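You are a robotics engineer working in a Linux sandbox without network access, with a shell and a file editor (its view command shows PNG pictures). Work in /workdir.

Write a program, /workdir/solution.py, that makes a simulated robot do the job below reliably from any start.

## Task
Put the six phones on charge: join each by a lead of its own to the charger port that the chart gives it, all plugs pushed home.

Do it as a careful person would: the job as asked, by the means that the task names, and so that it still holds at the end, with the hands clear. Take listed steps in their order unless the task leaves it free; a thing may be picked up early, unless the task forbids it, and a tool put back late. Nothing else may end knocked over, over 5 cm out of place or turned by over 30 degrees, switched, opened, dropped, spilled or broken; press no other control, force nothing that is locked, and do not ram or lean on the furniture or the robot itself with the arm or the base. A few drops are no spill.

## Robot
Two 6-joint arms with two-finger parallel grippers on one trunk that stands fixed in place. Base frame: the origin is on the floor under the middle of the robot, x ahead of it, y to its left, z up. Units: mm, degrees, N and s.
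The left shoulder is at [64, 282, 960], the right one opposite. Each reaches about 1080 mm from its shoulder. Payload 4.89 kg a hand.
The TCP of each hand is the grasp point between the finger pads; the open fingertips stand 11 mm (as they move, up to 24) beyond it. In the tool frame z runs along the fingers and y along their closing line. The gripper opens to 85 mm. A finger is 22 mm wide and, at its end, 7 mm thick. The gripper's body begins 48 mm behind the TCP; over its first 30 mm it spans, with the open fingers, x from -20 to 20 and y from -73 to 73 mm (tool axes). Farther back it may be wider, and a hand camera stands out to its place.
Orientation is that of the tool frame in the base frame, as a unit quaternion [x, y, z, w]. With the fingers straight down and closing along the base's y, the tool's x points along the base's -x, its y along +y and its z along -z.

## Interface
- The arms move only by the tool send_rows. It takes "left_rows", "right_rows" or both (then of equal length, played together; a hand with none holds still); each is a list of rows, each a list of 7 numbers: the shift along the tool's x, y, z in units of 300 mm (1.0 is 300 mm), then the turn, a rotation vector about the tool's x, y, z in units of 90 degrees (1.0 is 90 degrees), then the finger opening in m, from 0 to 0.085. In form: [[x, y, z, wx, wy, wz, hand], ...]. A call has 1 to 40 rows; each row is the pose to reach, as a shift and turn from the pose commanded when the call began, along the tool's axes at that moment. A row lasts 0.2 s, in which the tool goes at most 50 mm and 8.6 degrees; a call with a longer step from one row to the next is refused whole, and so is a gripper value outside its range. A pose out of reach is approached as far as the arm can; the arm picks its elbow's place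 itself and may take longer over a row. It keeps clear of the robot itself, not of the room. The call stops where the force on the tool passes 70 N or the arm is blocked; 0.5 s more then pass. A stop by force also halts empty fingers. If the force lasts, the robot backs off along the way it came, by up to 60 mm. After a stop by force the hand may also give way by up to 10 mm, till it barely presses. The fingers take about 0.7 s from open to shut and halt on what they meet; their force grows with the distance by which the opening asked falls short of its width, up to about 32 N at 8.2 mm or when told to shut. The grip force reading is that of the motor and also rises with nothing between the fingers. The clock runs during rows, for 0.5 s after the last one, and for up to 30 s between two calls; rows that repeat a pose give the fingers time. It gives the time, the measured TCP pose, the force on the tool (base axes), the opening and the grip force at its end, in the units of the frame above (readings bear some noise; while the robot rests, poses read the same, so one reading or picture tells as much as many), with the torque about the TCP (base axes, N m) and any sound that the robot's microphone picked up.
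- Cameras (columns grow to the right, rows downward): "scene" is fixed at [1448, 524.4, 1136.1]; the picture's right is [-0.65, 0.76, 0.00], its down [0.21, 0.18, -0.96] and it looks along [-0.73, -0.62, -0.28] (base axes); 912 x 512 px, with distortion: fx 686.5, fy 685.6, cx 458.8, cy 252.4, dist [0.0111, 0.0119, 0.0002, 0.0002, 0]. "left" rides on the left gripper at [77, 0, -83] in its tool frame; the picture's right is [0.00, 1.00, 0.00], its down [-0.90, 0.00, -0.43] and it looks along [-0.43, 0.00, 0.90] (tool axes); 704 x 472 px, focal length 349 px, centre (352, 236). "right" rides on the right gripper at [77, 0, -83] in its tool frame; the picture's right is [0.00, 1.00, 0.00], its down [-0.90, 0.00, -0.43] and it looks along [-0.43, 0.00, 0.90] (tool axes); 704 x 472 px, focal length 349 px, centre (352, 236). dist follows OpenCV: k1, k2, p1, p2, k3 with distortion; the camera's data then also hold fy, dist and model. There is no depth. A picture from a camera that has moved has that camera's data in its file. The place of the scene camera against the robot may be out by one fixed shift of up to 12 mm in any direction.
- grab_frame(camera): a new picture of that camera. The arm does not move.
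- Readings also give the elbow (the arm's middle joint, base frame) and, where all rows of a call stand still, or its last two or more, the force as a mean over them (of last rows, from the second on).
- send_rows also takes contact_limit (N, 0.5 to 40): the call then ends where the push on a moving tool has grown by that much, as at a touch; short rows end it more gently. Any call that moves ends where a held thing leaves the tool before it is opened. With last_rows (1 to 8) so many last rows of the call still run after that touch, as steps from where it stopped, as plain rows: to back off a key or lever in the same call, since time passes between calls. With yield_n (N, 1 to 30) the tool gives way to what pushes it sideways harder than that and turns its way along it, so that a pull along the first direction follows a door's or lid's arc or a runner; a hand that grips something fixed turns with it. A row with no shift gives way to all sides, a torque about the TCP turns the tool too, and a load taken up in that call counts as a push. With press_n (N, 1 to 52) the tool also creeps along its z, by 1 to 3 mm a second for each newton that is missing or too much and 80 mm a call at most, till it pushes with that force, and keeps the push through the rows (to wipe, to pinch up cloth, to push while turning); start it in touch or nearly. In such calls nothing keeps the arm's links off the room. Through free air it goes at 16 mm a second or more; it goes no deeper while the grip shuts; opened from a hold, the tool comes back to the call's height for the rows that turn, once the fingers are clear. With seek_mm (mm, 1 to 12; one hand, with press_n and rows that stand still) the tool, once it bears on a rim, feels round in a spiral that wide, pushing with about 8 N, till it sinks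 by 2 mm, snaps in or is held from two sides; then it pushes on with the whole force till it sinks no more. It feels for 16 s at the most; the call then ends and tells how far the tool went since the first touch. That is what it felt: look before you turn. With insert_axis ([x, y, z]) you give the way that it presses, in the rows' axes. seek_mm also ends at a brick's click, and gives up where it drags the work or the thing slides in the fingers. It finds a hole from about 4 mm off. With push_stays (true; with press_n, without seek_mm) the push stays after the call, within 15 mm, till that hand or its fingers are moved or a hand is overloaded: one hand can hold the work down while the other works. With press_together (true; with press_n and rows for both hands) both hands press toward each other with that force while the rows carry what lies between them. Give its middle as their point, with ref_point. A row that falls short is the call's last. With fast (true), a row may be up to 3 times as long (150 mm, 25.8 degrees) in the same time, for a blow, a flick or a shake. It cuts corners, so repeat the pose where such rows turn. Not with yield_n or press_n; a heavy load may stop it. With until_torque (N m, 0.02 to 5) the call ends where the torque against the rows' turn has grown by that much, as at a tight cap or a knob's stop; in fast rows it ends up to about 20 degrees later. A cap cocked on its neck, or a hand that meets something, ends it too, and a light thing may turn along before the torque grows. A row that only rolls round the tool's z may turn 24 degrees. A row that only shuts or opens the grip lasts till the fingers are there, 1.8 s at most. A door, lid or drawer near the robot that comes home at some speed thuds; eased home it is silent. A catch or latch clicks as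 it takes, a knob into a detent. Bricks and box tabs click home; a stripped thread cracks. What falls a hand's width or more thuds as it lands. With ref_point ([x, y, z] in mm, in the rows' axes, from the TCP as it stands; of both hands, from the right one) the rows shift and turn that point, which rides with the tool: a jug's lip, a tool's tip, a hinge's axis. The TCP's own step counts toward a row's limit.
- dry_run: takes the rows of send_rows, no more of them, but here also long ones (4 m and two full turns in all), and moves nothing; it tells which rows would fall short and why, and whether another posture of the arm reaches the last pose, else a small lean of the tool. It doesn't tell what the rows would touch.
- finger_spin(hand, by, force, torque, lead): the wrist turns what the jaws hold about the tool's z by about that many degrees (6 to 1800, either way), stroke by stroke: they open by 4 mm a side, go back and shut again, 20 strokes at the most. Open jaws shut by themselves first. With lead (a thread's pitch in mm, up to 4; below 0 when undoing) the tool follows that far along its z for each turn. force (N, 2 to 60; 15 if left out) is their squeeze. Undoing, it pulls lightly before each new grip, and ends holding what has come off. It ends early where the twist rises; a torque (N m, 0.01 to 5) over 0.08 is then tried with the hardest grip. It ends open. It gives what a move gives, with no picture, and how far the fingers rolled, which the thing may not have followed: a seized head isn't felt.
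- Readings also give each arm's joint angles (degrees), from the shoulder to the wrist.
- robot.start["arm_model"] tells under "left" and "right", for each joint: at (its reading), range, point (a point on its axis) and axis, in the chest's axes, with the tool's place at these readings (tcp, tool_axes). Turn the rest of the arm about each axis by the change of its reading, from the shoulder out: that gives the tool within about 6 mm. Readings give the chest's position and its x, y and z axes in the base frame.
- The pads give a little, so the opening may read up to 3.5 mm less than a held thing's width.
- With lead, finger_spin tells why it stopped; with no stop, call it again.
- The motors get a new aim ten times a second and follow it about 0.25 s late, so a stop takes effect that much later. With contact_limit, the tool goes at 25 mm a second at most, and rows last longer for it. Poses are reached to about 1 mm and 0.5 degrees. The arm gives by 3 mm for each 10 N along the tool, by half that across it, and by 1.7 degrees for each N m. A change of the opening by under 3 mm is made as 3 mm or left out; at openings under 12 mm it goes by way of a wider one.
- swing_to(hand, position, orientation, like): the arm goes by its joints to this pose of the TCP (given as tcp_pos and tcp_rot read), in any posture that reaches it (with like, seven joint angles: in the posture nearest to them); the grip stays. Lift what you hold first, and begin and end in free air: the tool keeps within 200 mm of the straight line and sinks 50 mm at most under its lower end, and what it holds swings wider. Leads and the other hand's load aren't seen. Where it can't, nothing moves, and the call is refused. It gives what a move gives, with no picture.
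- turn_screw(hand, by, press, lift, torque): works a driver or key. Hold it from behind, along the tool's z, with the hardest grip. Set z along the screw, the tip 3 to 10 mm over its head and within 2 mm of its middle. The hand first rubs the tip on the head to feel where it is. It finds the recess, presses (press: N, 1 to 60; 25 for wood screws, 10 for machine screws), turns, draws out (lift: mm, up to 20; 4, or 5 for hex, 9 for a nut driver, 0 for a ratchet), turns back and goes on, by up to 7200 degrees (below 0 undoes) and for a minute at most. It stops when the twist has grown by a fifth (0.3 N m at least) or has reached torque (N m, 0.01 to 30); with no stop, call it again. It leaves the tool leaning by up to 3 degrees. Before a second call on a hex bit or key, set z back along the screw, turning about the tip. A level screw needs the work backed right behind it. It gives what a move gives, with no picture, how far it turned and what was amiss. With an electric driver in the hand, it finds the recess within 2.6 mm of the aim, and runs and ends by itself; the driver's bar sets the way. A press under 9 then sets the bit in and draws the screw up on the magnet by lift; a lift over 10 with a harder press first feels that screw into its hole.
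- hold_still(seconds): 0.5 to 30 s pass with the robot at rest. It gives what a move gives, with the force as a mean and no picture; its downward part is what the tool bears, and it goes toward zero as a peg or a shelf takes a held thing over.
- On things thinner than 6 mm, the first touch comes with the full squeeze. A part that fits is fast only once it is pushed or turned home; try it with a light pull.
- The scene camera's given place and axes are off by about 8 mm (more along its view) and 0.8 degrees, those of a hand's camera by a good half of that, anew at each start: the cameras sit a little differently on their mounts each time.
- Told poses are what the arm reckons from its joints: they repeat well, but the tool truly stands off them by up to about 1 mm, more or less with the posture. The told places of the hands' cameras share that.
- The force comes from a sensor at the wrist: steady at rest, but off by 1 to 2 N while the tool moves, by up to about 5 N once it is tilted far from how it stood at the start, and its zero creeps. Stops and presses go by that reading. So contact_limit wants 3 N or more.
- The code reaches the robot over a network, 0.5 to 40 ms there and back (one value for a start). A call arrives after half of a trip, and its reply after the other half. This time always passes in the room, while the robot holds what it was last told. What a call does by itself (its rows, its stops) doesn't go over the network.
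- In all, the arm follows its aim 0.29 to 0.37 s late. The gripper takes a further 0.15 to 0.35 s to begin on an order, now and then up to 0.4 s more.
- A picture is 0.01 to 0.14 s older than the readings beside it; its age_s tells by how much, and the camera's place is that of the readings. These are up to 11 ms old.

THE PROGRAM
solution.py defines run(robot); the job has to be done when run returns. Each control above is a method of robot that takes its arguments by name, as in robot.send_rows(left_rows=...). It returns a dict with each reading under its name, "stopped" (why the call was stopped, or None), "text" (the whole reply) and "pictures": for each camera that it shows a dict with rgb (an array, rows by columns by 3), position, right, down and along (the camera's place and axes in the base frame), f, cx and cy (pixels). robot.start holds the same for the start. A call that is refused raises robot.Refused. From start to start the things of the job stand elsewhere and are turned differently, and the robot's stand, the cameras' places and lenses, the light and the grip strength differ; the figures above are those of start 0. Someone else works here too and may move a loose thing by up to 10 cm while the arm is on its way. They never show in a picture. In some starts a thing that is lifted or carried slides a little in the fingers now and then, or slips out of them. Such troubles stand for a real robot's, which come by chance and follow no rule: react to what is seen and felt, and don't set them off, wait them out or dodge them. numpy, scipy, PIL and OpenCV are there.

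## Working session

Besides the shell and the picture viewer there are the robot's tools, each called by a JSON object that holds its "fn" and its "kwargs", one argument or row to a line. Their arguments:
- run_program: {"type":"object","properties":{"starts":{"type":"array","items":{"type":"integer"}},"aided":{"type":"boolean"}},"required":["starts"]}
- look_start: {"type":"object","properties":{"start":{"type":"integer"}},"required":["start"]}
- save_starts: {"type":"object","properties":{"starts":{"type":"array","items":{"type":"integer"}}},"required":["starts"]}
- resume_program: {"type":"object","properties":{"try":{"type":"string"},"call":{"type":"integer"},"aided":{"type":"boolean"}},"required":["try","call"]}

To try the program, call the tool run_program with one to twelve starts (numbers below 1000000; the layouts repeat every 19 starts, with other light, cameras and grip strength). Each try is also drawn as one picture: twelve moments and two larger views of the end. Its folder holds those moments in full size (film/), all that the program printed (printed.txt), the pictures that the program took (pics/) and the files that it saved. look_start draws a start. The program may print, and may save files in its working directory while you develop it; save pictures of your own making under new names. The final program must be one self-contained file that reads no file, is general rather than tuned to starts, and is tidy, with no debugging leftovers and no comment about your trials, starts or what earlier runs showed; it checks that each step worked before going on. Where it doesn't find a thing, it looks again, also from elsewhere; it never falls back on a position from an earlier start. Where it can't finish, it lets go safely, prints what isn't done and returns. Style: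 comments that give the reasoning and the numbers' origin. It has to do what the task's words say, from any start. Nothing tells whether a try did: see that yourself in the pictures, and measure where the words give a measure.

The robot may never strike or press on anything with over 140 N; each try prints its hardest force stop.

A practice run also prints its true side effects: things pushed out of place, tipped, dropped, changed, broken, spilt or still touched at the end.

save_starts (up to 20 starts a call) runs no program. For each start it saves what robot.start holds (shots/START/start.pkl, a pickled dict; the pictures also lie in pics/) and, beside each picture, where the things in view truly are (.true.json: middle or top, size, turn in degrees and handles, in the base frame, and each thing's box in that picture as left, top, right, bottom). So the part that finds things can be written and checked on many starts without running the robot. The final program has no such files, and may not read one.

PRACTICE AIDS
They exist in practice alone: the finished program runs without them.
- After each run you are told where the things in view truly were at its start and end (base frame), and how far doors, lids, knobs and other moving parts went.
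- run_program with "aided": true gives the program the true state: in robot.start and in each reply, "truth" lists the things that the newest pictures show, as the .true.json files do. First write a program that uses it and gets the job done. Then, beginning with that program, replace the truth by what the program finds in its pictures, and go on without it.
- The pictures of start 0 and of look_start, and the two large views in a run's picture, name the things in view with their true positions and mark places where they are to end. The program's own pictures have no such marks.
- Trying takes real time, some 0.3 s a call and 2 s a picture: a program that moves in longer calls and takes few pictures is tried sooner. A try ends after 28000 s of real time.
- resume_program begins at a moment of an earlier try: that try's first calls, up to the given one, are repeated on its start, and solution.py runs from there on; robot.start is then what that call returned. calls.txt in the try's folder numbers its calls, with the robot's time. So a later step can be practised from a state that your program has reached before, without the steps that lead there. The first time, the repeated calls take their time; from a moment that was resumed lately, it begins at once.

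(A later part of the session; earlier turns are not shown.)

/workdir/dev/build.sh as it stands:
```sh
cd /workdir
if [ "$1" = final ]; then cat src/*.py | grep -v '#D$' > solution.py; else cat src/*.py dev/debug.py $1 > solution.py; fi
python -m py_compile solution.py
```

```bash
cd /workdir; cat src/60_skills.py
```

```text
# --------------------------------------------------------------------------- handling a plug

CARRY_HEIGHT = 92.0  # of the fingertips: over the phones and the cables that hang from them
GIVE = 0.42  # mm that the hand gives for each N along a plug, as read after pushes
FOLLOWS = 0.92  # the share of a fingertip's way that a plug pressed under it goes along

# The gripper as boxes: half width, half depth less half the opening, and the span along the tool.
HULL = np.array([(11, 6, 5, 24.8), (11, 9, -13, 5), (14, 30, -48, -13), (20, 55, -78, -48),
                 (40, 35, -150, -78), (55, 45, -300, -150)])
FINGER_FRONT = np.array([-FINGER_WIDTH / 2, 0, FINGER_LENGTH])  # between the tips' front corners


class End:
    """One end of a lead, followed from picture to picture and into its hole."""

    def __init__(self, plug, eye):
        self.plug, self.eye = plug, eye  # as last seen, and from where
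        self.kind, self.white = plug.kind, plug.white
        self.twin = None
        self.hole = self.goal = None  # the hole that it sits in, and the one that it is meant for
        self.failures = self.shifts = 0
        self.fumbles = 0  # grasps that failed where it lies now
        self.hint = None  # a doubtful sighting, with its eye, that the next close look is to try
        self.searched = []  # where close looks did not find it since it was last seen


class Hold:
    """An end in the fingers.  `front` is the middle of its body's front face in the tool's axes;
    the plug is level when the hand has this pitch and roll, unless the hold is only `rough`."""

    def __init__(self, end, front, pitch, roll=0.0, rough=False):
        self.end, self.kind = end, end.kind
        self.front, self.pitch, self.roll, self.rough = front, pitch, roll, rough


class Grasp:
    """A way to take a plug by its flanks: with this turn, pitch and roll against the plug."""

    def __init__(self, plug, turn, pitch, roll, table, pitches):
        self.turn, self.pitch, self.roll = turn, pitch, roll
        kind, skew, heading = plug.kind, np.radians(abs(turn)), plug.heading + turn
        # Only a plug that lay flat, taken nearly square with a pitch that suits its hole, can go
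        # straight there.  Any other is levelled first, and has to stand out of the fingers for it.
        self.rough = bool(plug.tilt or plug.middle[2] > table + 5 or pitch not in pitches or roll > 2)
        depth = kind.height / 2 - (1.2 if self.rough else 0.4)
        self.opening = kind.width * np.cos(skew) + 30 * np.sin(skew) + 8
        self.axes = hand_frame(heading, pitch + plug.tilt, roll)
        # The fingers stay 3 mm short of the plug's front, and more where they will lean over it.
        lead = 3 + 18 * np.tan(np.radians(np.clip(pitch, 0, 15))) - kind.length / 2
        depth -= FINGER_WIDTH * np.sin(np.radians(max(-pitch, 0)))
        corner = plug.middle + hand_frame(heading, plug.tilt) @ [lead, 0, depth]
        lowest = min((self.axes @ [x * FINGER_WIDTH, y * (self.opening / 2 + FINGER_THICK), 0])[2]
                     for x in (0, 1) for y in (-1, 1))
        # Rolled, the lower finger is set right on the table, as it rises while the grip shuts.
        corner[2] = max(corner[2], table + 0.4 - 0.12 * roll - lowest)
        self.pos = corner - self.axes @ FINGER_FRONT
        # When rolled, the upper finger must still meet 3 mm of the flank.
        raised = ((self.opening + kind.width) / 2 + FINGER_THICK) * np.sin(np.radians(roll))
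        self.bites = raised < kind.height - 3


def plug_axis(pitch):
    """The way from a held plug's tip to its cable, in the tool's axes."""
    return hand_frame(0, pitch).T @ direction(0)


def touches(pos, axes, opening, points, girths):
    """Whether the gripper at this pose comes within their girths of any of the points."""
    x, y, z = ((points - pos) @ axes).T[..., None]
    width, depth, back, front = HULL.T
    girths = girths[:, None]
    return ((abs(x) < width + 1) & (abs(y) < depth + opening / 2 + girths)
            & (z > back) & (z < front + girths)).any()


class Handler(Surveyor):
    """The things that the hand can do with one plug."""

    def __init__(self, robot):
        super().__init__(robot)
        self.ends = []
        self.hold = None
        self.bias = 0.0  # by how much the holes were felt to lie across from their seen places

    def across(self, point):
        return self.station.local(point)[0]

    def reaches(self, pos, axes):
        forearm = self.hand.forearm(pos, axes)
        return forearm is not None and self.chart.clears(*forearm)

    def fits(self, pos, axes, opening, ends=()):
        """Whether the arm reaches this pose, clear of the chart, the furniture and these ends."""
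        if not self.reaches(pos, axes):
            return False
        hull = pos + np.array([[x * width, y * (depth + opening / 2), z]
                               for width, depth, back, front in HULL for x in (-1, 1)
                               for y in (-1, 0, 1) for z in np.linspace(back, front, 4)]) @ axes.T
        return not (self.station.holds(hull, 0.5).any()
                    or any(touches(pos, axes, opening, *end.plug.spine()) for end in ends))

    def seated(self):
        return [end for end in self.ends if end.hole]

    def loose(self):
        return [end for end in self.ends if not end.hole]

    def rise(self, **options):
        """Lift the hand to the carrying height, back along its fingers as far as they lean away
        from the robot; tell whether it got there."""
        hand, across = self.hand, self.station.across
        lift = self.station.table + CARRY_HEIGHT + FINGER_LENGTH - hand.pos[2]
        lean = max(hand.axes[:, 2] @ across, 0) / max(-hand.axes[2, 2], 0.6)
        return lift <= 0 or hand.travel(leg(hand.pos + min(lift, 10) * UP, step=5),
                                        leg(hand.pos + lift * (UP - lean * across), step=30), **options)

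    def above(self, pos, heading, pitch=0.0, roll=0.0):
        """The leg to the carrying height over a pose."""
        over = np.append(pos[:2], self.station.table + CARRY_HEIGHT + FINGER_LENGTH)
        return leg(over, self.hand.leaned(over, heading, pitch, roll), step=35, dwell=1)

    def look_at(self, end):
        """Measure a loose plug from 200 mm, from above and from 125 mm to its side, with the open
        fingers over all cables.  Return the picture from above."""
        station, (rough, eye) = self.station, end.hint or (end.plug, end.eye)
        off_square = wrapped(2 * (rough.heading - station.heading)) / 2
        heading = station.heading + np.clip(off_square - np.clip(off_square, -30, 30), -30, 60)
        tops = []
        for aside in (125, 0):
            for roll in range(0, 50, 4):
                axes = hand_frame(heading, 0, roll)
                pos = rough.middle + aside * direction(heading + 90) - (112 + 1.5 * roll) * axes[:, 2]
                if self.hand.forearm(pos, axes) is not None:
                    break
            tops.append(Tabletop(self.look_from(pos, heading, 0, roll), station))
        plug = locate(rough, eye, tops[1], tops[0])
        log('close', plug)  #D
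        for t in self.truth:  #D
            if 'plug' in t['name'] and np.linalg.norm(t['centre'] - plug.middle) < 15: log('   truth', t['name'], t['centre'] - plug.at((plug.kind.length - plug.kind.tip_length) / 2), (t['yaw'] - 90) % 360, 'tilt', 90 - t['tilt'])  #D
        # A plug in the open scores 0.7, one among cables 0.55, and cables alone up to 0.4.
        end.hint = None
        other = tops[1].plug_near(plug, [WIDE if plug.kind is SMALL else SMALL])
        log('  other %.2f' % other.score) if other.score > plug.score - 0.1 else 0  #D
        if plug.score < max(0.45, other.score - 0.1):
            end.searched.append(rough.middle)
            raise Trouble('the %s plug is not where it was seen' % end.kind.name)
        end.plug, end.eye, end.searched = plug, tops[1].eye, []
        return tops[1]

    def plan_grasp(self, plug, pitches, others, limit=np.inf):
        """The plainest grasp that the arm can make among these other ends, or None.

        `pitches` are those that suit its hole.  The pads square a plug that lies up to 20 degrees
        off their line or 10 degrees off level.
        """
        def oddness(choice):
            return np.square(choice) @ [1, 0.5, 6] + 200 * (choice[1] not in pitches)

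        choices = itertools.product(range(-20, 21, 5), range(-25, 31, 5), range(0, 11, 2))
        for choice in sorted(choices, key=oddness):
            if oddness(choice) > limit:
                break
            grasp = Grasp(plug, *choice, self.station.table, pitches)
            if grasp.bites and self.fits(grasp.pos, grasp.axes, grasp.opening, others):
                return grasp
        return None

    def come_over(self, end, over, axes, top):
        """Bring the shut fingers to just above a plug; `top` is a close view of it.

        They come down where the least is seen beside the plug and only then pass over it, and so
        push aside any cable that hangs or lies above it.
        """
        hand, plug = self.hand, end.plug
        sideways = direction(plug.heading - 90)

        def clutter(offset):
            patch = grid(plug.middle + offset * sideways, sideways, plug.axis, range(-8, 9), range(-16, 20))
            return (top.read(top.cover, top.as_seen(patch + 10 * UP)).mean() + abs(offset) / 400
                    + (not self.fits(over + offset * sideways, axes, 0, self.seated())))

        offset = min((-16, 16, -22, 22, -28, 28, 0), key=clutter)
        entry = over + offset * sideways
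        hand.move(leg(entry - 85 * axes[:, 2] / -axes[2, 2], axes, 0, dwell=2),
                  leg(entry - 35 * axes[:, 2], step=30))
        # The force reading wanders while the hand moves, so one stop may be a false one.
        if not hand.travel(leg(entry, step=5, dwell=1), leg(over, step=5, dwell=1), contact_limit=5):
            hand.travel(leg(np.append(hand.pos[:2], over[2]), step=3), leg(over, step=3, dwell=1), contact_limit=5)
        log('  entry', offset, hand.pos - over)  #D
        if np.linalg.norm(hand.pos - over) > 4:
            raise Trouble('the way to the %s plug is barred' % end.kind.name)

    def take(self, end, grasp, top):
        """Pick up a loose plug."""
        hand, kind, plug = self.hand, end.kind, end.plug
        log('take', plug, grasp.turn, grasp.pitch, grasp.roll)  #D
        self.come_over(end, grasp.pos + (kind.height + 1.5) * UP, grasp.axes, top)
        hand.grip(grasp.opening)
        if not hand.travel(leg(grasp.pos, step=2), contact_limit=4):
            # They stand on something; if that is a cable, they can pass over it and still bite.
            if hand.pos[2] - grasp.pos[2] > CABLE_WIDTH + 1:
                raise Trouble('something lies beside the %s plug' % kind.name)
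            hand.travel(leg(hand.pos + 0.4 * (grasp.roll < 4) * UP))
        hand.grip(0)
        if hand.gap > kind.width + 2.2 and hand.pos[2] < grasp.pos[2] + 2:
            # A cable is caught along with the plug: take the plug above it.
            hand.grip(grasp.opening)
            hand.travel(leg(np.append(grasp.pos[:2], grasp.pos[2] + CABLE_WIDTH - grasp.rough)))
            hand.grip(0)
        if not -1.5 < hand.gap - kind.width < 2.2:
            raise Trouble('the fingers closed to %.1f mm on the %s plug' % (hand.gap, kind.name))
        # The pads turn the plug about its middle until it lies square between them.
        front = hand.axes.T @ (plug.middle - hand.pos) * [1, 0, 1] - kind.length / 2 * plug_axis(grasp.pitch)
        log('hold', front, hand.gap)  #D
        self.hold = Hold(end, front, grasp.pitch, rough=grasp.rough or plug.score < 0.6)
        if not self.rise(contact_limit=6):
            raise Trouble('the %s plug is caught under something, or has slipped' % kind.name)
        self.check_hold()

    def check_hold(self):
        kind, gap = self.hold.kind, self.hand.gap
        if abs(gap - (np.hypot(kind.width, kind.height) if self.hold.roll else kind.width)) > 2:
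            raise Trouble('the fingers are %.1f mm apart with the %s plug' % (gap, kind.name))

    def held_front(self):
        return self.hand.pos + self.hand.axes @ self.hold.front

    def put_down(self, laid):
        """Lay the held plug on the table like this one."""
        hand, hold = self.hand, self.hold
        log('put down', laid)  #D
        pos = laid.front - hand_frame(laid.heading, hold.pitch, hold.roll) @ hold.front
        self.rise()
        hand.turn_toward(hand_frame(laid.heading))
        hand.travel(self.above(pos, laid.heading, hold.pitch, hold.roll),
                    leg(pos + 20 * UP, hand.leaned(pos + 20 * UP, laid.heading, hold.pitch, hold.roll),
                        step=25, dwell=1))
        hand.travel(leg(pos - UP, step=3), contact_limit=4)
        hold.end.plug = laid
        self.let_go()

    def let_go(self):
        self.hand.grip(min(self.hand.gap + 9, 85))
        self.hold = None
        self.rise()

    def slide(self, end, shift, turn, top):
        """Press a fingertip on a plug and draw it along over the table by this shift and turn.

        This needs no room beside the plug, and the hand may lean as far as the reach asks for.
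        """
        hand, plug, kind, way = self.hand, end.plug, end.kind, shift / FOLLOWS
        # The finger begins on the plug's trailing side, as it creeps forward over it.
        sideways = direction(plug.heading - 90)
        early = np.clip((shift - way) @ sideways / 2, 2 - kind.width / 2, kind.width / 2 - 2)
        sink = (plug.middle[2] - self.station.table - kind.height / 2) * UP
        choices = itertools.product((0, 8, 16), range(-180, 180, 15), range(-42, 49, 6))
        for back, skew, roll in sorted(choices, key=lambda choice: (
                3 * choice[0] + abs(wrapped(2 * choice[1])) / 8 + abs(choice[2])
                + abs(wrapped(plug.heading + choice[1] - self.station.heading)) / 10)):
            spot = plug.at(kind.length / 2 + back) + early * sideways + kind.height / 2 * UP
            edge = [0, -np.sign(roll) * FINGER_THICK, FINGER_LENGTH]
            axes, last_axes = (hand_frame(plug.heading + skew + more, 0, roll) for more in (0, turn))
            first, last = spot - axes @ edge, spot + way - last_axes @ edge
            if all(self.fits(first + share * (last - first) - sink, hand_frame(plug.heading + skew + share * turn, 0, roll),
                             0, self.seated()) for share in (0, 1, 0.5, 0.25, 0.75)):
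                break
        else:
            raise Trouble('the %s plug at %s is out of reach' % (kind.name, plug.middle.round()))
        log('slide', plug, shift[:2], '%.0f' % turn, 'hand', back, skew, roll)  #D
        self.come_over(end, first + (2 + 0.25 * abs(plug.tilt)) * UP, axes, top)
        hand.travel(leg(first - sink - 6 * UP, step=2), contact_limit=4)
        # 1.2 mm beyond the touch make some 4 N.  At over 10 mm a second the fingertip would skid.
        pressed = (hand.pos[2] - first[2] - 1.2) * UP
        log('  pressed', pressed[2])  #D
        hand.travel(leg(first + pressed, dwell=1), leg(last + pressed, last_axes, step=1.8, dwell=2),
                    leg(last + pressed + 5 * UP), contact_limit=12)
        end.plug = plug.moved(shift - sink, turn)
        self.rise()

    def pitches_for(self, hole):
        """With which pitches of the hand a plug from the table can be put into this hole."""
        station, good = self.station, []
        for pitch in (0, 5, 10, 15):
            seat = hole.place - hand_frame(station.heading, pitch) @ [-14 - 0.3 * pitch, 0, 21]
            if all(self.reaches(seat + ahead * station.ahead, hand_frame(station.heading, pitch, 1))
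                   for ahead in (0, hole.kind.tip_length + 5)):
                good.append(pitch)
        return good

    def press(self, force, way, stretch):
        """Push that way with this force during the leg; return whether a plug snapped in."""
        hand, heard = self.hand, len(self.hand.sounds)
        hand.travel(stretch, press_n=force, insert_axis=[float(x) for x in hand.aim_axes.T @ way])
        # The commanded pose now lies deeper than the hand, by what the arm gives.
        hand.aim = hand.pos - GIVE * (hand.force @ way) * way
        return any('snap' in sound for sound in hand.sounds[heard:])

    def level(self, hole):
        """Press the held plug on the charger's top, with the hand pitched as this hole needs it.

        The plug turns between the pads until it lies flat, and the hand's height then tells how
        deep it sits in them.
        """
        hand, station, hold, kind = self.hand, self.station, self.hold, self.hold.kind
        cables = [self.across(end.hole.place) for end in self.seated() if end.kind is SMALL]
        choices = itertools.product(self.pitches_for(hole), range(-135, 136, 5))
        for pitch, across in sorted(choices, key=lambda choice: (
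                8 * abs(choice[0] - hold.pitch / 2) + abs(choice[1] - self.across(hole.place)))):
            axes = hand_frame(station.heading, pitch)
            # It turns about the middle of what the pads cover of it.
            pivot = kind.length / 2 + 5 * (hold.pitch < 0)
            front = hold.front + pivot * (plug_axis(hold.pitch) - plug_axis(pitch))
            flat = station.at(across, -kind.length - 7, CHARGER_TOP + kind.height / 2)
            pos = flat - axes @ front
            if (all(abs(across - cable) > 27 for cable in cables)
                    and self.reaches(pos + 25 * UP, axes) and self.reaches(pos, axes)):
                break
        else:
            return
        hand.move(self.above(pos, station.heading, pitch), leg(pos + 16 * UP, axes, step=20, dwell=1))
        self.peek('before level')  #D
        # Against the full grip, 10 N turn it only half way; 30 N leave it within a degree.
        self.press(30, -UP, leg(dwell=12))
        deeper = flat[2] - (hand.pos + hand.axes @ front)[2]
        log('level', across, hold.pitch, pitch, '%.1f' % deeper)  #D
        hold.front, hold.pitch, hold.rough = front + hand.axes.T @ (deeper * UP), pitch, False
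        hand.travel(leg(pos + 8 * UP, step=5), self.above(pos, station.heading, pitch))
        self.check_hold()

    def depth_in(self, hole):
        return self.hold.kind.tip_length - (self.held_front() - hole.place) @ self.station.ahead

    def rock(self, hole):
        """Push a plug that has found the opening, and rock it; return whether it snapped in.

        The snap takes some 16 N, and a plug that is more than 3 degrees askew jams half way.  One
        from the table mostly has its nose too low, one from a socket too high.
        """
        hand, station = self.hand, self.station
        pos, axes, nose = hand.pos, hand.axes, 1 if self.hold.roll else -1
        for pitch, roll in ((0, 0), (4, 0), (0, 4), (0, -4), (8, 0), (-4, 0), (-8, 0), (0, 0)):
            turn = Rotation.from_rotvec(nose * pitch * axes[:, 1] + roll * station.ahead, degrees=True)
            to, to_axes = hole.place + turn.apply(pos - hole.place), turn.as_matrix() @ axes
            if self.reaches(to, to_axes):
                slack = hand.aim + hand.aim_axes @ self.hold.front - (to + to_axes @ self.hold.front)
                to = to + (slack @ station.ahead) * station.ahead
                snapped = self.press(22, -station.ahead, leg(to, to_axes, step=1.5, dwell=4))
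                log('  rock', pitch, roll, 'depth %.1f' % self.depth_in(hole), snapped)  #D
                if snapped:
                    return True
        return False

    def entries(self, hole, before, axes):
        """Where the plug may come down in front of a hole, the best place first.

        Coming straight down, it cannot drive a cable before it.  But it passes beside one that
        hangs from a phone above, on the outside of that cable's bend, and then nudges it away.
        """
        station, offsets = self.station, [0, 20, -20]
        for end in self.seated():
            apart = self.across(end.hole.place) - self.across(hole.place)
            if abs(apart) < 24 and end.hole.place[2] > hole.place[2] + 10:
                outside = np.copysign(28, self.across(end.hole.place) - self.across(end.twin.plug.middle))
                offsets = [apart + outside, apart - outside, 0]
        places = [before + offset * station.across + 3 * station.ahead for offset in offsets]
        return sorted(places, key=lambda place: not self.fits(place, axes, hole.kind.width + 4, self.seated()))

    def try_hole(self, hole, attempt):
        """Feel for the hole with the held plug and push it home; return whether it snapped in."""
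        hand, station, hold = self.hand, self.station, self.hold
        axes = hand_frame(station.heading, hold.pitch, hold.roll)
        seat = hole.place - axes @ hold.front
        before = seat + self.bias * station.across + (hold.kind.tip_length + 4) * station.ahead
        entry = self.entries(hole, before, axes)[attempt]
        log('insert', hole.name, seat, self.bias, entry - before)  #D
        hand.move(self.above(entry, station.heading, hold.pitch, hold.roll),
                  leg(entry + 20 * UP, hand.leaned(entry, station.heading, hold.pitch, hold.roll), step=20))
        clear = hand.travel(leg(entry, step=5, dwell=1), leg(before, axes, step=5, dwell=1), contact_limit=6)
        self.check_hold()
        self.peek()  #D

        def drawn_back():
            out = hand.pos + max((before - hand.pos) @ station.ahead, 0) * station.ahead
            return leg(out, step=6, dwell=1)

        def poke(offset):
            """After a miss, push lightly: the rim could shift the plug in the fingers."""
            if depths:
                hand.travel(drawn_back())
                hand.move(leg(before + 1.6 * (offset[0] * station.across + offset[1] * UP), axes, dwell=1))
            snapped = self.press(13 if depths else 22, -station.ahead, leg(dwell=9))
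            depths[offset] = self.depth_in(hole)
            log('  try', *offset, 'depth %.1f' % depths[offset], snapped)  #D
            return snapped

        # An opening's funnel takes a plug from 1.1 mm off, so pokes 1.6 mm apart leave no gap.
        # The second is well beside the opening, and shows how deep one goes that misses it.
        depths, snapped = {}, False
        for offset in [(0, 0), (-3, 0), (1, 0), (-1, 0), (0, 1), (0, -1), (1, 1), (-1, 1), (1, -1), (-1, -1)] * clear:
            snapped, deepest = poke(offset), max(depths, key=depths.get)
            if not snapped and depths[deepest] > min(depths.values()) + 1.2:
                snapped = (deepest != offset and poke(deepest)) or self.rock(hole)
                break
            if snapped or depths[offset] < -5:
                break
        if snapped:
            self.bias += 0.5 * np.clip((hand.pos - seat) @ station.across - self.bias, -2, 2)
            hand.travel(leg(hand.pos, step=4, dwell=1))
            log('SEATED', hole.name, offset, 'off', hand.pos - seat, 'F', hand.force)  #D
        else:
            self.peek('failed')  #D
            hand.travel(drawn_back(), leg(entry, axes, step=8))
            self.rise()
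            if min(depths.values(), default=0) > 4:
                raise Trouble('the %s plug has slid back between the fingers' % hold.kind.name)
        return snapped

    def insert(self, hole):
        """Put the held plug into the hole, push it home and let it go."""
        hold = self.hold
        for attempt in range(3):
            if (attempt or hold.rough) and not hold.roll:
                self.level(hole)
            if self.try_hole(hole, attempt):
                front = np.append(self.held_front()[:2], hole.place[2])
                hole.end, hold.end.hole = hold.end, hole
                hold.end.plug = Plug(hold.kind, front, self.station.heading, hold.end.white, 1.0)
                return self.let_go()
        hole.misses += 1
        raise Trouble('the plug does not go into %s' % hole.name)

    def unseat(self, end):
        """Note that an end has left its hole.  Its cable would lay it some way before the charger."""
        front = self.station.at(self.across(end.hole.place), 55, end.kind.height / 2)
        end.plug = end.plug.moved(front - end.plug.front)
        end.hole.end = end.hole = None

    def pull_leaning(self, end):
        """Take a seated plug with the hand leaning outward, and draw it out again.

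        A plug picked off the table lies square to the fingers, so the hand must be upright to put
        it in, and upright it does not reach the farthest holes.  At 28 degrees the pads bear on
        two opposite edges of the body, straight across its diagonal, and so do not twist it.
        """
        hand, station, kind, front = self.hand, self.station, end.kind, end.plug.front
        axes = hand_frame(station.heading, 0, 28)
        # 8.5 mm behind the body's front, the lower finger clears the shelf.
        pos = front - axes @ [-19.5, 0, 14]
        hand.move(leg(pos - 40 * axes[:, 2], axes, kind.width + 12, dwell=3))
        if not hand.travel(leg(pos, step=5, dwell=2), contact_limit=5):
            raise Trouble('the way to the plug in %s is barred' % end.hole.name)
        hand.grip(0)
        if abs(hand.gap - np.hypot(kind.width, kind.height)) > 2:
            raise Trouble('the fingers closed to %.1f mm on the seated plug' % hand.gap)
        self.hold = Hold(end, hand.axes.T @ (front - hand.pos) * [1, 0, 1], 0, 28)
        self.unseat(end)
        heard = len(hand.sounds)
        hand.move(leg(hand.pos + 22 * station.ahead, step=3, dwell=1))
        del hand.sounds[heard:]
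        self.check_hold()
```

```bash
cd /workdir; cat src/70_job.py dev/debug.py; cat dev/x4.py
```

```text
# ------------------------------------------------------------------------------------ the job

class Job(Handler):
    """Chooses what to do next from fresh pictures, one plug at a time."""

    # Stands for a view of all the leads; the later ones are used when the first did not serve.
    OVERVIEWS = [(-10, 95, 290, 0, 10, 0), (70, 80, 270, 0, 10, 10), (-90, 90, 280, 0, 10, 0)]
    # The ports in the order in which they are filled, each with its lead; both are counted from
    # the robot.  The two farthest leads are the hardest to reach, so they are taken before
    # finished loops stand over them.
    ORDER = {4: 3, 3: 4, 5: 5, 2: 2, 0: 0, 1: 1}

    def __init__(self, robot):
        super().__init__(robot)
        self.troubles = 0
        self.top = None  # the last overview
        self.subject = None  # the end that is being dealt with

    def overview(self):
        """Look at all the leads, and bring what is known of their ends up to date."""
        view, = self.look_around([self.OVERVIEWS[self.troubles % len(self.OVERVIEWS)]])
        top = self.top = Tabletop(view, self.station)
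        # Plugs that are in their holes appear in the picture too, shifted by their height.
        seated = [top.as_seen(end.plug.at(back)) for end in self.seated() for back in (6, 18, 30)]
        plugs = [plug for plug in top.plugs()
                 if all(np.linalg.norm(plug.middle - place) > 11 for place in seated)]
        self.adopt(top, self.follow(top, plugs))
        log('overview', [end.plug if end.eye is top.eye else ('?', end.plug) for end in self.loose()])  #D
        return top

    def follow(self, top, plugs):
        """Match the known loose ends with the plugs now seen; return the plugs left over.

        Most plugs stay where they were, so the cost soon levels off with distance: one that was
        dragged far cannot take the place of one that lies still.  An end may also be hidden, but
        that grows less likely with each close look that does not find it.
        """
        loose = self.loose()
        costs = np.zeros((len(loose), len(plugs) + len(loose)))
        for row, end in enumerate(loose):
            costs[row] = 1.35 + 0.4 * len(end.searched)
            for column, plug in enumerate(plugs):
                distance = np.linalg.norm(plug.middle - top.as_seen(end.plug.middle))
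                tried = sum(np.linalg.norm(plug.middle - place) < 15 for place in end.searched)
                costs[row, column] = (1 - np.exp(-distance / 25) + distance / 900 + 1.2 * tried
                                      + abs(wrapped(plug.heading - end.plug.heading)) / 900
                                      + 3 * max(0.62 - plug.score, 0) + 0.9 * (plug.white != end.white)
                                      + 0.3 * (plug.kind is not end.kind))
        columns = linear_sum_assignment(costs)[1]
        for end, column in zip(loose, columns):
            if column < len(plugs):
                plug = top.plug_near(plugs[column], [end.kind])
                plug.white, end.hint = end.white, (plug, top.eye)
                if plug.score > 0.58:
                    (end.plug, end.eye), end.hint = end.hint, None
            else:
                end.hint = None
        return [plug for column, plug in enumerate(plugs) if column not in columns]

    def adopt(self, top, plugs):
        """Make leads of those plugs that a cable is seen to join.

        Where two cables run together, it helps that a lead's ends mostly lie near each other.
        """
        wide, small = ([plug for plug in plugs if plug.kind is kind and plug.score > 0.5]
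                       for kind in (WIDE, SMALL))
        if len(self.ends) >= len(self.holes) or not wide or not small:
            return
        likely = np.array([[
            (link + np.exp(-np.linalg.norm(one.middle - other.middle) / 80)
             + 3 * min(one.score, other.score, 0.65)) * (one.white == other.white)
            for link, other in zip(top.links(one.cable_end, one.heading, one.white, small), small)]
            for one in wide])
        log('adopt', wide, small, likely * 10)  #D
        for row, column in sorted(zip(*linear_sum_assignment(likely, maximize=True)),
                                  key=lambda pair: -likely[pair]):
            if likely[row, column] > 2.35 and len(self.ends) < len(self.holes):
                one, other = End(wide[row], top.eye), End(small[column], top.eye)
                one.twin, other.twin = other, one
                self.ends += [one, other]

    def before_port(self, port, places, margin=0.0):
        """Which of these places a plug in that port would put out of the fingers' reach."""
        offsets = places - port.place
        return (abs(offsets @ self.station.across) < 21 + margin) & (offsets @ self.station.ahead < 50 + margin)

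    def in_the_way(self, plug, goals, other):
        """For which goals the plug, or the cable that it trails, would close in on the other."""
        spine = other.spine()[0][::3, :2]
        path = np.array([plug.at(back) + share * (1 - back / 130) * (goals - plug.middle)
                         for back in (5, 20, 45, 70) for share in (0, 0.25, 0.5, 0.75, 1)])[..., :2]
        apart = np.linalg.norm(path[..., None, :] - spine, axis=-1).min(-1).reshape(4, 5, -1)
        room = np.array([25, 25, 12, 12])[:, None]
        return (apart[:, 1:].min(1) < np.minimum(room, apart[:, 0] - 1)).any(0) | (apart[:2, -1].min(0) < 23)

    def better_place(self, end, top, pitches, port, claims):
        """The plug as it would lie at the nearest place where it can be taken with ease.

        It keeps clear of `port`, and of the ways that other plugs claim for themselves.
        """
        station, plug = self.station, end.plug
        places = grid(station.at(0, 0, end.kind.height / 2), station.across, station.ahead,
                      np.arange(-215, 230, 5), np.arange(36, 190, 5)).reshape(-1, 3)
        clutter = np.where(top.on_table > 0, top.cover, 1).astype(np.float32)
        cv2.line(clutter, *top.cells(plug.at(np.array([[-8], [55]]))).round().astype(int).tolist(),
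                 0, int(22 / top.STEP))
        clutter = cv2.blur(clutter, (int(40 / top.STEP), int(36 / top.STEP)))
        distances = np.linalg.norm((places - plug.middle)[:, :2], axis=1)
        costs = distances + 200 * top.read(clutter, places[None])[0] + 1000 * (distances < 15)
        for hole in self.holes:
            if hole is port or hole.kind is WIDE and hole.end:
                costs += 1000 * self.before_port(hole, places, 9)
            if hole.kind is WIDE and hole.end:
                # The way there must not cross a seated plug, and had better not cross its cable.
                here, there = (station.local(where) - station.local(hole.place) for where in (plug.middle, places))
                crossing = here[1] + (there[:, 1] - here[1]) * abs(here[0]) / (abs(here[0] - there[:, 0]) + 1e-6)
                costs += (here[0] * there[:, 0] < 0) * np.where(crossing < 65, 1000, 40)
        for other in self.loose():
            if other is not end:
                claimed = any(other is claimant for claimant, _ in claims)
                costs += (1000 if claimed else 90) * self.in_the_way(plug, places, other.plug)
        # Some reach is kept in hand, and more for a plug that has sprung back or lagged before.
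        outward = (8 + 6 * min(end.shifts, 4)) * station.across
        off_square = wrapped(plug.heading - station.heading)
        turn = np.clip(np.clip(off_square, -30, 15) - off_square, -50, 50)
        for index in np.argsort(costs):
            laid = plug.moved(places[index] - plug.middle, turn)
            grasp = Grasp(laid, -10, 15, 6, station.table, pitches)
            if (self.hand.forearm(grasp.pos + outward, grasp.axes) is not None
                    and self.plan_grasp(laid, pitches, self.seated(), 700)
                    and not any(self.in_the_way(claimant.plug, goal[None], laid)[0]
                                for claimant, goal in claims)):
                return laid
        raise Trouble('there is no room for the %s plug' % end.kind.name)

    def shift(self, end, top, close, pitches, port, claims=()):
        """Slide a plug toward a better place, or else first a plug that lies in its way there."""
        goal = self.better_place(end, top, pitches, port, claims)
        log('shift', end.plug, 'to', goal)  #D
        claims = [*claims, (end, goal.middle)]
        in_the_way = [other for other in self.loose() if all(other is not one for one, _ in claims)
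                      and other.shifts < 5 and self.in_the_way(end.plug, goal.middle[None], other.plug)[0]]
        if in_the_way and len(claims) < 4:
            other = min(in_the_way, key=lambda other: np.linalg.norm(other.plug.middle - end.plug.middle))
            return self.shift(other, top, None, [0], port, claims)
        self.subject = end
        end.shifts, end.fumbles = end.shifts + 1, 0
        close = close or self.look_at(end)
        shift, turn = (goal.middle - end.plug.middle) * [1, 1, 0], wrapped(goal.heading - end.plug.heading)
        # Over a longer stroke the fingertip would creep off the plug.
        share = 1 / max(1, np.linalg.norm(shift) / 70, abs(turn) / 50)
        self.slide(end, share * shift, share * turn, close)

    def stand_in(self, hole):
        """The hole itself if an upright hand reaches it, else a free one near its lead's other end."""
        if self.pitches_for(hole):
            return hole
        spares = [other for other in self.holes
                  if other.kind is hole.kind and not other.end and self.pitches_for(other)]
        if not spares:
            raise Trouble('%s is out of reach' % hole.name)
        return min(spares, key=lambda other: np.linalg.norm(other.place - hole.partner.place))

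    def choose(self):
        """The end to deal with next and its hole.

        A lead that is begun is finished at once, before other cables come to lie on its free end.
        The free leads go to the free ports in the order in which they lie, so that none cross.
        """
        moves = [(-1, end, end.twin.goal.partner) for end in self.loose() if end.twin.hole]
        # A plug waits in its stand-in until the far lead is done, as its loop would be in the way.
        moves += [(2.5, end, end.goal) for end in self.seated() if end.hole is not end.goal]
        ports = sorted((hole for hole in self.holes if hole.kind is WIDE), key=lambda hole: self.across(hole.place))
        free = [port for port in ports if not port.end and not any(end.goal is port.partner for end in self.seated())]
        leads = [end for end in self.loose() if end.kind is WIDE and not end.twin.hole]
        if free and leads:
            gaps = [[self.across((end.plug.middle + end.twin.plug.middle) / 2)
                     - (self.ORDER[ports.index(port)] - 2.5) * PHONE_PITCH for port in free] for end in leads]
            # A phone beyond easy reach needs another one as its stand-in, so it cannot be last.
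            moves += [(min(list(self.ORDER).index(ports.index(free[column])), 9 if self.pitches_for(free[column].partner) else 3.5),
                       leads[row], free[column]) for row, column in zip(*linear_sum_assignment(np.square(gaps)))]
        moves = [move for move in moves if not move[2].end]
        if not moves:
            raise Trouble('no free lead is to be seen')
        return min(moves, key=lambda move: move[0] + 0.4 * max(move[1].failures - 3, 0) ** 2)[1:]

    def inspect(self):
        """Look at the holes from the front: where an opening shows again, its plug has come out."""
        station = self.station
        views = self.look_around([(across, -10, 140, 0, -35, 0) for across in (115, 0, -120)])
        for hole in self.holes:
            opening = hole.place + AXIS_DROP * UP
            _, contrast = find_hole(good_views(views, opening, station.heading), opening, station.heading,
                                    PORT_SIZE if hole.kind is WIDE else SOCKET_SIZE, (2, 2, 1))
            log('  inspect', hole.name[:7], hole.end and 'bw'[int(hole.end.white)], '%.2f' % contrast)  #D
        self.hand.sounds.clear()

    def step(self):
        """Do the next thing toward filling a hole."""
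        if any('pop' in sound for sound in self.hand.sounds):
            self.inspect()
        top = self.overview()
        end, hole = self.choose()
        if end.hole:
            self.subject = end
            self.pull_leaning(end)
            return self.insert(end.goal)
        self.subject = end
        log('=====', end.plug, 'for', hole.name)  #D
        if hole.misses and hole.kind is SMALL:
            self.measure_again(hole)
            hole.misses = 0
        target = self.stand_in(hole)
        pitches = self.pitches_for(target)
        # A loose plug right before the port would end up under the one that goes in there.
        for other in self.loose():
            if (hole.kind is WIDE and other is not end and other.shifts < 3
                    and self.before_port(hole, other.plug.middle)):
                return self.shift(other, top, None, [0], hole)
        close = self.look_at(end)
        grasp = self.plan_grasp(end.plug, pitches, [other for other in self.ends if other is not end])
        if end.fumbles >= 2 or not grasp:
            return self.shift(end, top, close, pitches, None)
        end.fumbles += 1
        self.take(end, grasp, close)
        end.fumbles, end.goal = 0, hole
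        self.insert(target)

    def recover(self):
        """After a trouble: lay back a plug that is still held, and lift the hand."""
        if self.hold and self.hand.gap > 5:
            self.put_down(self.better_place(self.hold.end, self.top, [0], None, ()))
        else:
            if self.hold:
                end = self.hold.end
                end.plug = end.plug.moved((self.held_front() - end.plug.front) * [1, 1, 0])
            self.let_go()

    def done(self, hole):
        return bool(hole.end and hole.end.twin.hole is hole.partner)

    def work(self):
        self.survey()
        log('pitches', [(hole.name, self.pitches_for(hole)) for hole in self.holes])  #D
        for _ in range(120):
            if all(self.done(hole) for hole in self.holes) or self.troubles > 30:
                break
            try:
                self.subject = None
                self.step()
            except Trouble as trouble:
                log('TROUBLE', trouble)  #D
                self.troubles += 1
                if self.subject:
                    self.subject.failures += 1
                self.recover()
        self.inspect()
        self.overview()


def run(robot):
    job = Job(robot)
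    try:
        job.work()
    except Trouble as trouble:
        print('Stopped:', trouble)
    print('Not done:', [hole.name for hole in job.holes if not job.done(hole)])


class Counting:
    def __init__(self, robot): self.r, self.n, self.start = robot, 0, robot.start
    def __getattr__(self, name):
        def call(**kw):
            self.n += 1
            return getattr(self.r, name)(**kw)
        return call
def P2(p): return p and (p.kind.name, p.front, p.heading, p.white, p.score, p.tilt)
def P1(t): return t and Plug(WIDE if t[0] == 'wide' else SMALL, *t[1:])
def dump(job):
    st, H, E = job.station, job.holes, job.ends
    pickle.dump(dict(n=job.robot.n, mount=job.mount, station=(st.origin, st.heading, st.cast), chart=job.chart.__dict__,
        holes=[(h.name, h.kind.name, h.place, H.index(h.partner)) for h in H],
        ends=[(P2(e.plug), e.white, E.index(e.twin), (H.index(e.hole), H.index(e.goal)) if e.hole else None, {k: v for k, v in e.__dict__.items() if k in ('failures', 'shifts', 'fumbles', 'searched', 'eye')}) for e in E],
        extra={k: v for k, v in job.__dict__.items() if k in ('bias', 'troubles')}), open('state_%03d.pkl' % job.robot.n, 'wb'))
def restore(job, path):
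    D = pickle.load(open(path, 'rb')); job.mount[:] = D['mount']; job.station = Station(*D['station'][:2]); job.station.cast = D['station'][2]
    job.chart = Chart.__new__(Chart); job.chart.__dict__ = D['chart']; job.__dict__.update(D['extra'])
    H = job.holes = [Hole(name, WIDE if kind == 'wide' else SMALL, place) for name, kind, place, _ in D['holes']]
    for h, d in zip(H, D['holes']): h.partner = H[d[3]]
    E = job.ends = [End(P1(d[0]), np.array([785, 100, 1110.])) for d in D['ends']]
    for e, d in zip(E, D['ends']):
        e.white, e.twin = d[1], E[d[2]]
        if isinstance(d[4], dict): e.__dict__.update(d[4])
        if d[3] is not None: e.hole, e.goal = (H[d[3]],) * 2 if isinstance(d[3], int) else (H[d[3][0]], H[d[3][1]]); e.hole.end = e
    job.robot.n = D['n']; job.survey = lambda: None
def peek(job, tag=''):
    job.picture(); hand, hold = job.hand, job.hold
    if hold:
        c = hand.pos + hand.axes @ hold.front + (hold.kind.length - hold.kind.tip_length) / 2 * job.station.ahead
        for t in job.truth:
            if t['name'].startswith(hold.kind.name) and np.linalg.norm(t['centre'] - c) < 14: log('   in hand', tag, t['centre'] - c, (t['yaw'] - 90) % 360, t['tilt'], t['foot_top_z'])
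class Abort(Exception): pass
_step, _picture, _recover = Job.step, Surveyor.picture, Job.recover
def step(self, *a):
    dump(self); log('-- state', self.robot.n); self.n_steps = getattr(self, 'n_steps', 0) + 1
    if self.n_steps > MAX_STEPS: self.picture(); raise Abort
    return _step(self, *a)
def recover(self):
    self.n_troubles = getattr(self, 'n_troubles', 0) + 1
    if self.n_troubles > MAX_TROUBLES: self.picture(); raise Abort
    return _recover(self)
Job.step, Job.recover, Job.peek = step, recover, peek
MAX_TROUBLES, MAX_STEPS = 6, 30
def begin(robot):
    LOG[0] = open('log.txt', 'w', buffering=1)
    resumed = robot.start['clock'] > 0
    if 'arm_model' not in robot.start: robot.start['arm_model'] = {s: dict(point=[[60, y, 0]]) for s, y in (('left', 420), ('right', -420))}
    job = Job(Counting(robot))
    if resumed: restore(job, '/workdir/' + open('/workdir/dev/resume.txt').read().strip())
    return job
def run(robot):
    job = begin(robot)
    try: job.work()
    except Trouble as trouble: print('Stopped:', trouble)
    except Abort: print('ABORT')
    print('Not done:', [hole.name for hole in job.holes if not hole.end], 'troubles', getattr(job, 'n_troubles', 0), [s for s in job.hand.sounds if 'snap' not in s])

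def run(robot):
    job = begin(robot); hand = job.hand
    Hand(job.robot, 'left').move(leg([520, 460, 1100]))
    hand.move(leg([540, -200, 1100]), leg([560, -130, 1100], hand_frame(135)))
    hand.move(leg([880, 10, 900], hand_frame(149)))
    orig = robot.send_rows
    def spy(**kw):
        r = orig(**kw); spy.r = r; return r
    job.robot.send_rows = spy
    for h in (200, 254, 300, 340, 359, 300, 228, 90):
        hand.travel(leg([880, 10, 900], hand_frame(h), dwell=2))
        r = spy.r
        print(h, '%.0f' % (np.degrees(np.arctan2(hand.axes[1, 0], hand.axes[0, 0])) % 360), hand.pos.round(), r['right_joint angles'], [l[:200] for l in r['text'].splitlines() if not l.startswith(('left', 'right', 'chest', 'clock'))])
    print(robot.start['arm_model']['right']['range'])
```

```bash
cd /workdir; sed -i 's/880, 10, 900/800, 0, 900/g' dev/x4.py; sh dev/build.sh dev/x4.py; cp -r src dev/src_v4
```

```text
(no output)
```

{"fn": "run_program", "kwargs": {
  "starts": [6]
}}

```text
start 6: the program ran to its end; ended at 28 s after 11 calls; force stops 0; side effects: none; picture: runs/031_start6/film.png
truly, at the start (base frame, mm): white charging lead middle [935.0, 124.0, 741.0]; wide white plug middle [956.0, 13.0, 744.0], turned -179.0 degrees; small white plug middle [918.0, 13.0, 743.0], turned -179.0 degrees; black charging lead middle [939.0, 30.0, 743.0]; wide black plug middle [946.0, -81.0, 744.0], turned 176.0 degrees; small black plug middle [908.0, -78.0, 743.0], turned 176.0 degrees; white charging lead middle [827.0, 74.0, 742.0]; wide white plug middle [836.0, -39.0, 744.0], turned 175.0 degrees; small white plug middle [798.0, -35.0, 743.0], turned 175.0 degrees; black charging lead middle [752.0, 21.0, 742.0]; wide black plug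 middle [782.0, -88.0, 744.0], turned -175.0 degrees; small black plug middle [744.0, -91.0, 743.0], turned -175.0 degrees; white charging lead middle [667.0, 73.0, 742.0]; wide white plug middle [713.0, -33.0, 744.0], turned -164.0 degrees; small white plug middle [674.0, -36.0, 743.0], turned -169.0 degrees; black charging lead middle [603.0, 123.0, 742.0]
truly, at the end (base frame, mm): white charging lead middle [935.0, 124.0, 741.0]; wide white plug middle [956.0, 13.0, 744.0], turned -179.0 degrees; small white plug middle [918.0, 13.0, 743.0], turned -179.0 degrees; black charging lead middle [939.0, 30.0, 743.0]; wide black plug middle [946.0, -81.0, 744.0], turned 176.0 degrees; small black plug middle [908.0, -78.0, 743.0], turned 176.0 degrees; white charging lead middle [827.0, 74.0, 742.0]; wide white plug middle [836.0, -39.0, 744.0], turned 175.0 degrees; small white plug middle [798.0, -35.0, 743.0], turned 175.0 degrees; black charging lead middle [752.0, 21.0, 742.0]; wide black plug middle [782.0, -88.0, 744.0], turned -175.0 degrees; small black plug middle [744.0, -91.0, 743.0], turned -175.0 degrees; white charging lead middle [667.0, 73.0, 742.0]; wide white plug middle [713.0, -33.0, 744.0], turned -164.0 degrees; small white plug middle [674.0, -36.0, 743.0], turned -169.0 degrees; black charging lead middle [603.0, 123.0, 742.0]
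200 200 [800.   0. 900.] [20.5, 56.0, 0.0, 42.3, 98.2, 90.1, 0.6] []
254 254 [800.   0. 900.] [20.6, 56.0, 0.0, 42.2, 98.2, 90.1, -53.5] []
300 300 [800.   0. 900.] [20.5, 56.0, 0.0, 42.1, 98.1, 89.8, -99.5] []
340 340 [800.   0. 900.] [20.5, 56.2, 0.0, 41.7, 97.7, 90.0, -139.2] []
359 359 [800.  -0. 900.] [20.5, 55.9, 0.0, 42.4, 98.3, 90.0, -158.6] []
300 300 [800.  -0. 901.] [20.5, 55.7, 0.0, 42.6, 98.5, 89.9, -99.7] []
228 228 [800.  -0. 900.] [20.5, 55.9, 0.0, 42.4, 98.4, 90.0, -27.6] []
90 90 [800.  -0. 900.] [20.5, 55.9, 0.0, 42.5, 98.4, 90.0, 110.8] []
[[-170.0, 170.0], [-95.0, 112.0], [0.0, 0.0], [2.0, 164.0], [-66.0, 273.0], [-170.0, 170.0], [-175.0, 175.0]]
```

View /workdir/start0/pics/000_scene.png

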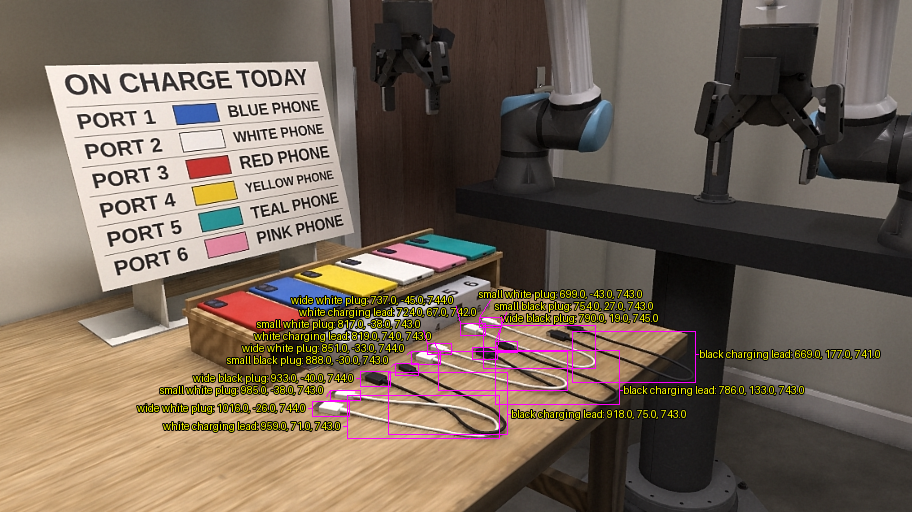

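```bash
cd /workdir
cat dev/s.py; cat dev/lib.py; nproc; free -g | head -2; python -c "import mujoco" 2>&1; python -c "import numba" 2>&1; which gcc cc g++ clang
```

```text
"""short log view: s.py RUN [from-state [to-state]]"""
import sys,re
a=sys.argv; lo=int(a[2]) if len(a)>2 else 0; hi=int(a[3]) if len(a)>3 else 1e9
n=0; out=''
for l in open('/workdir/runs/%s/log.txt'%a[1]):
    w=l.split()
    if l.startswith('-- state'): n=int(w[2]); out+='\nS%d'%n if lo<=n<=hi else ''; continue
    if not n or not lo<=n<=hi or not w: continue
    if re.match(r'    [rl] ',l):
        if 'heard' in l and 'snap' not in l: out+=' HEARD'+l[l.index('heard')+5:].strip()
        if 'stopped' in l and 'force on the tool changed' not in l: out+=' STOP:'+l[l.index('stopped'):].strip()[-45:]
        continue
    if w[0]=='overview':
        hid=re.findall(r"\('\?', (\w\w\([^)]*\))",l); continue
    if w[0] in('adopt','hold','pressed','truth','inspect') or w[0].startswith('['): continue
    if w[0]=='picture': out+='[%s]'%w[1]
    elif w[0]=='=====': m=re.search(r'===== (.*) for (\w+) (\d)',l); out+=' %s%s>%s%s'%('?'*(m[1] in hid),m[1],m[2],m[3])
    elif w[0]=='close': out+=' '+' '.join(w[2:]).strip(')')
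    elif w[0]=='take': out+=' take'+','.join(w[-3:])
    elif w[0]=='entry': out+=' e'+w[1]
    elif w[0]=='insert': out+=' ins'+l[l.rindex('[')+1:].split()[0].strip('0.-')*0+(' side%.0f'%float(l[l.rindex('[')+1:].split()[0]) if abs(float(l[l.rindex('[')+1:].split()[0]))>1 else '')
    elif w[0]=='try': out+=' t'+w[4]
    elif w[0]=='rock': out+=' r'+w[4]
    elif w[0]=='in': out+=re.sub(r' +',' ',l[l.index('hand')+4:l.rindex('[')]).rstrip()
    elif w[0]=='SEATED': out+=' OK'+re.sub(r' +',' ',l[l.index('('):l.index(' F ')]).replace('(0, 0)','').replace(' off','')
    elif w[0]=='shift': out+=' shift %s>%s'%(w[1],l.split(' to ')[1].split()[0][2:])
    elif w[0]=='at': out+=' @%s %s'%(w[1][3:],w[2].strip(')'))
    elif w[0]=='slide': out+=' sl'+','.join(w[-3:])
    else: out+=' '+' '.join(w)
print(out)
import glob,json,os,sys
exec(''.join(open(f).read() for f in sorted(glob.glob('/workdir/src/*.py'))))
def load(f,mount):
    f=f[:-4] if f.endswith('.png') else f
    c=json.load(open(f+'.json'));c['rgb']=cv2.imread(f+'.png')[...,::-1].copy();v=View(c,mount);v.name=f;return v
def save(name,rgb): cv2.imwrite('/workdir/tmp/'+name,np.clip(rgb,0,255).astype('u1')[...,::-1] if rgb.ndim==3 else np.clip(rgb,0,255).astype('u1'))
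2
               total        used        free      shared  buff/cache   available
Mem:               3           0           3           0           0           3
Traceback (most recent call last):
  File "<string>", line 1, in <module>
    import numba
ModuleNotFoundError: No module named 'numba'which: no gcc in (/usr/local/sbin:/usr/local/bin:/usr/sbin:/usr/bin:/sbin:/bin)
which: no cc in (/usr/local/sbin:/usr/local/bin:/usr/sbin:/usr/bin:/sbin:/bin)
which: no g++ in (/usr/local/sbin:/usr/local/bin:/usr/sbin:/usr/bin:/sbin:/bin)
which: no clang in (/usr/local/sbin:/usr/local/bin:/usr/sbin:/usr/bin:/sbin:/bin)
```

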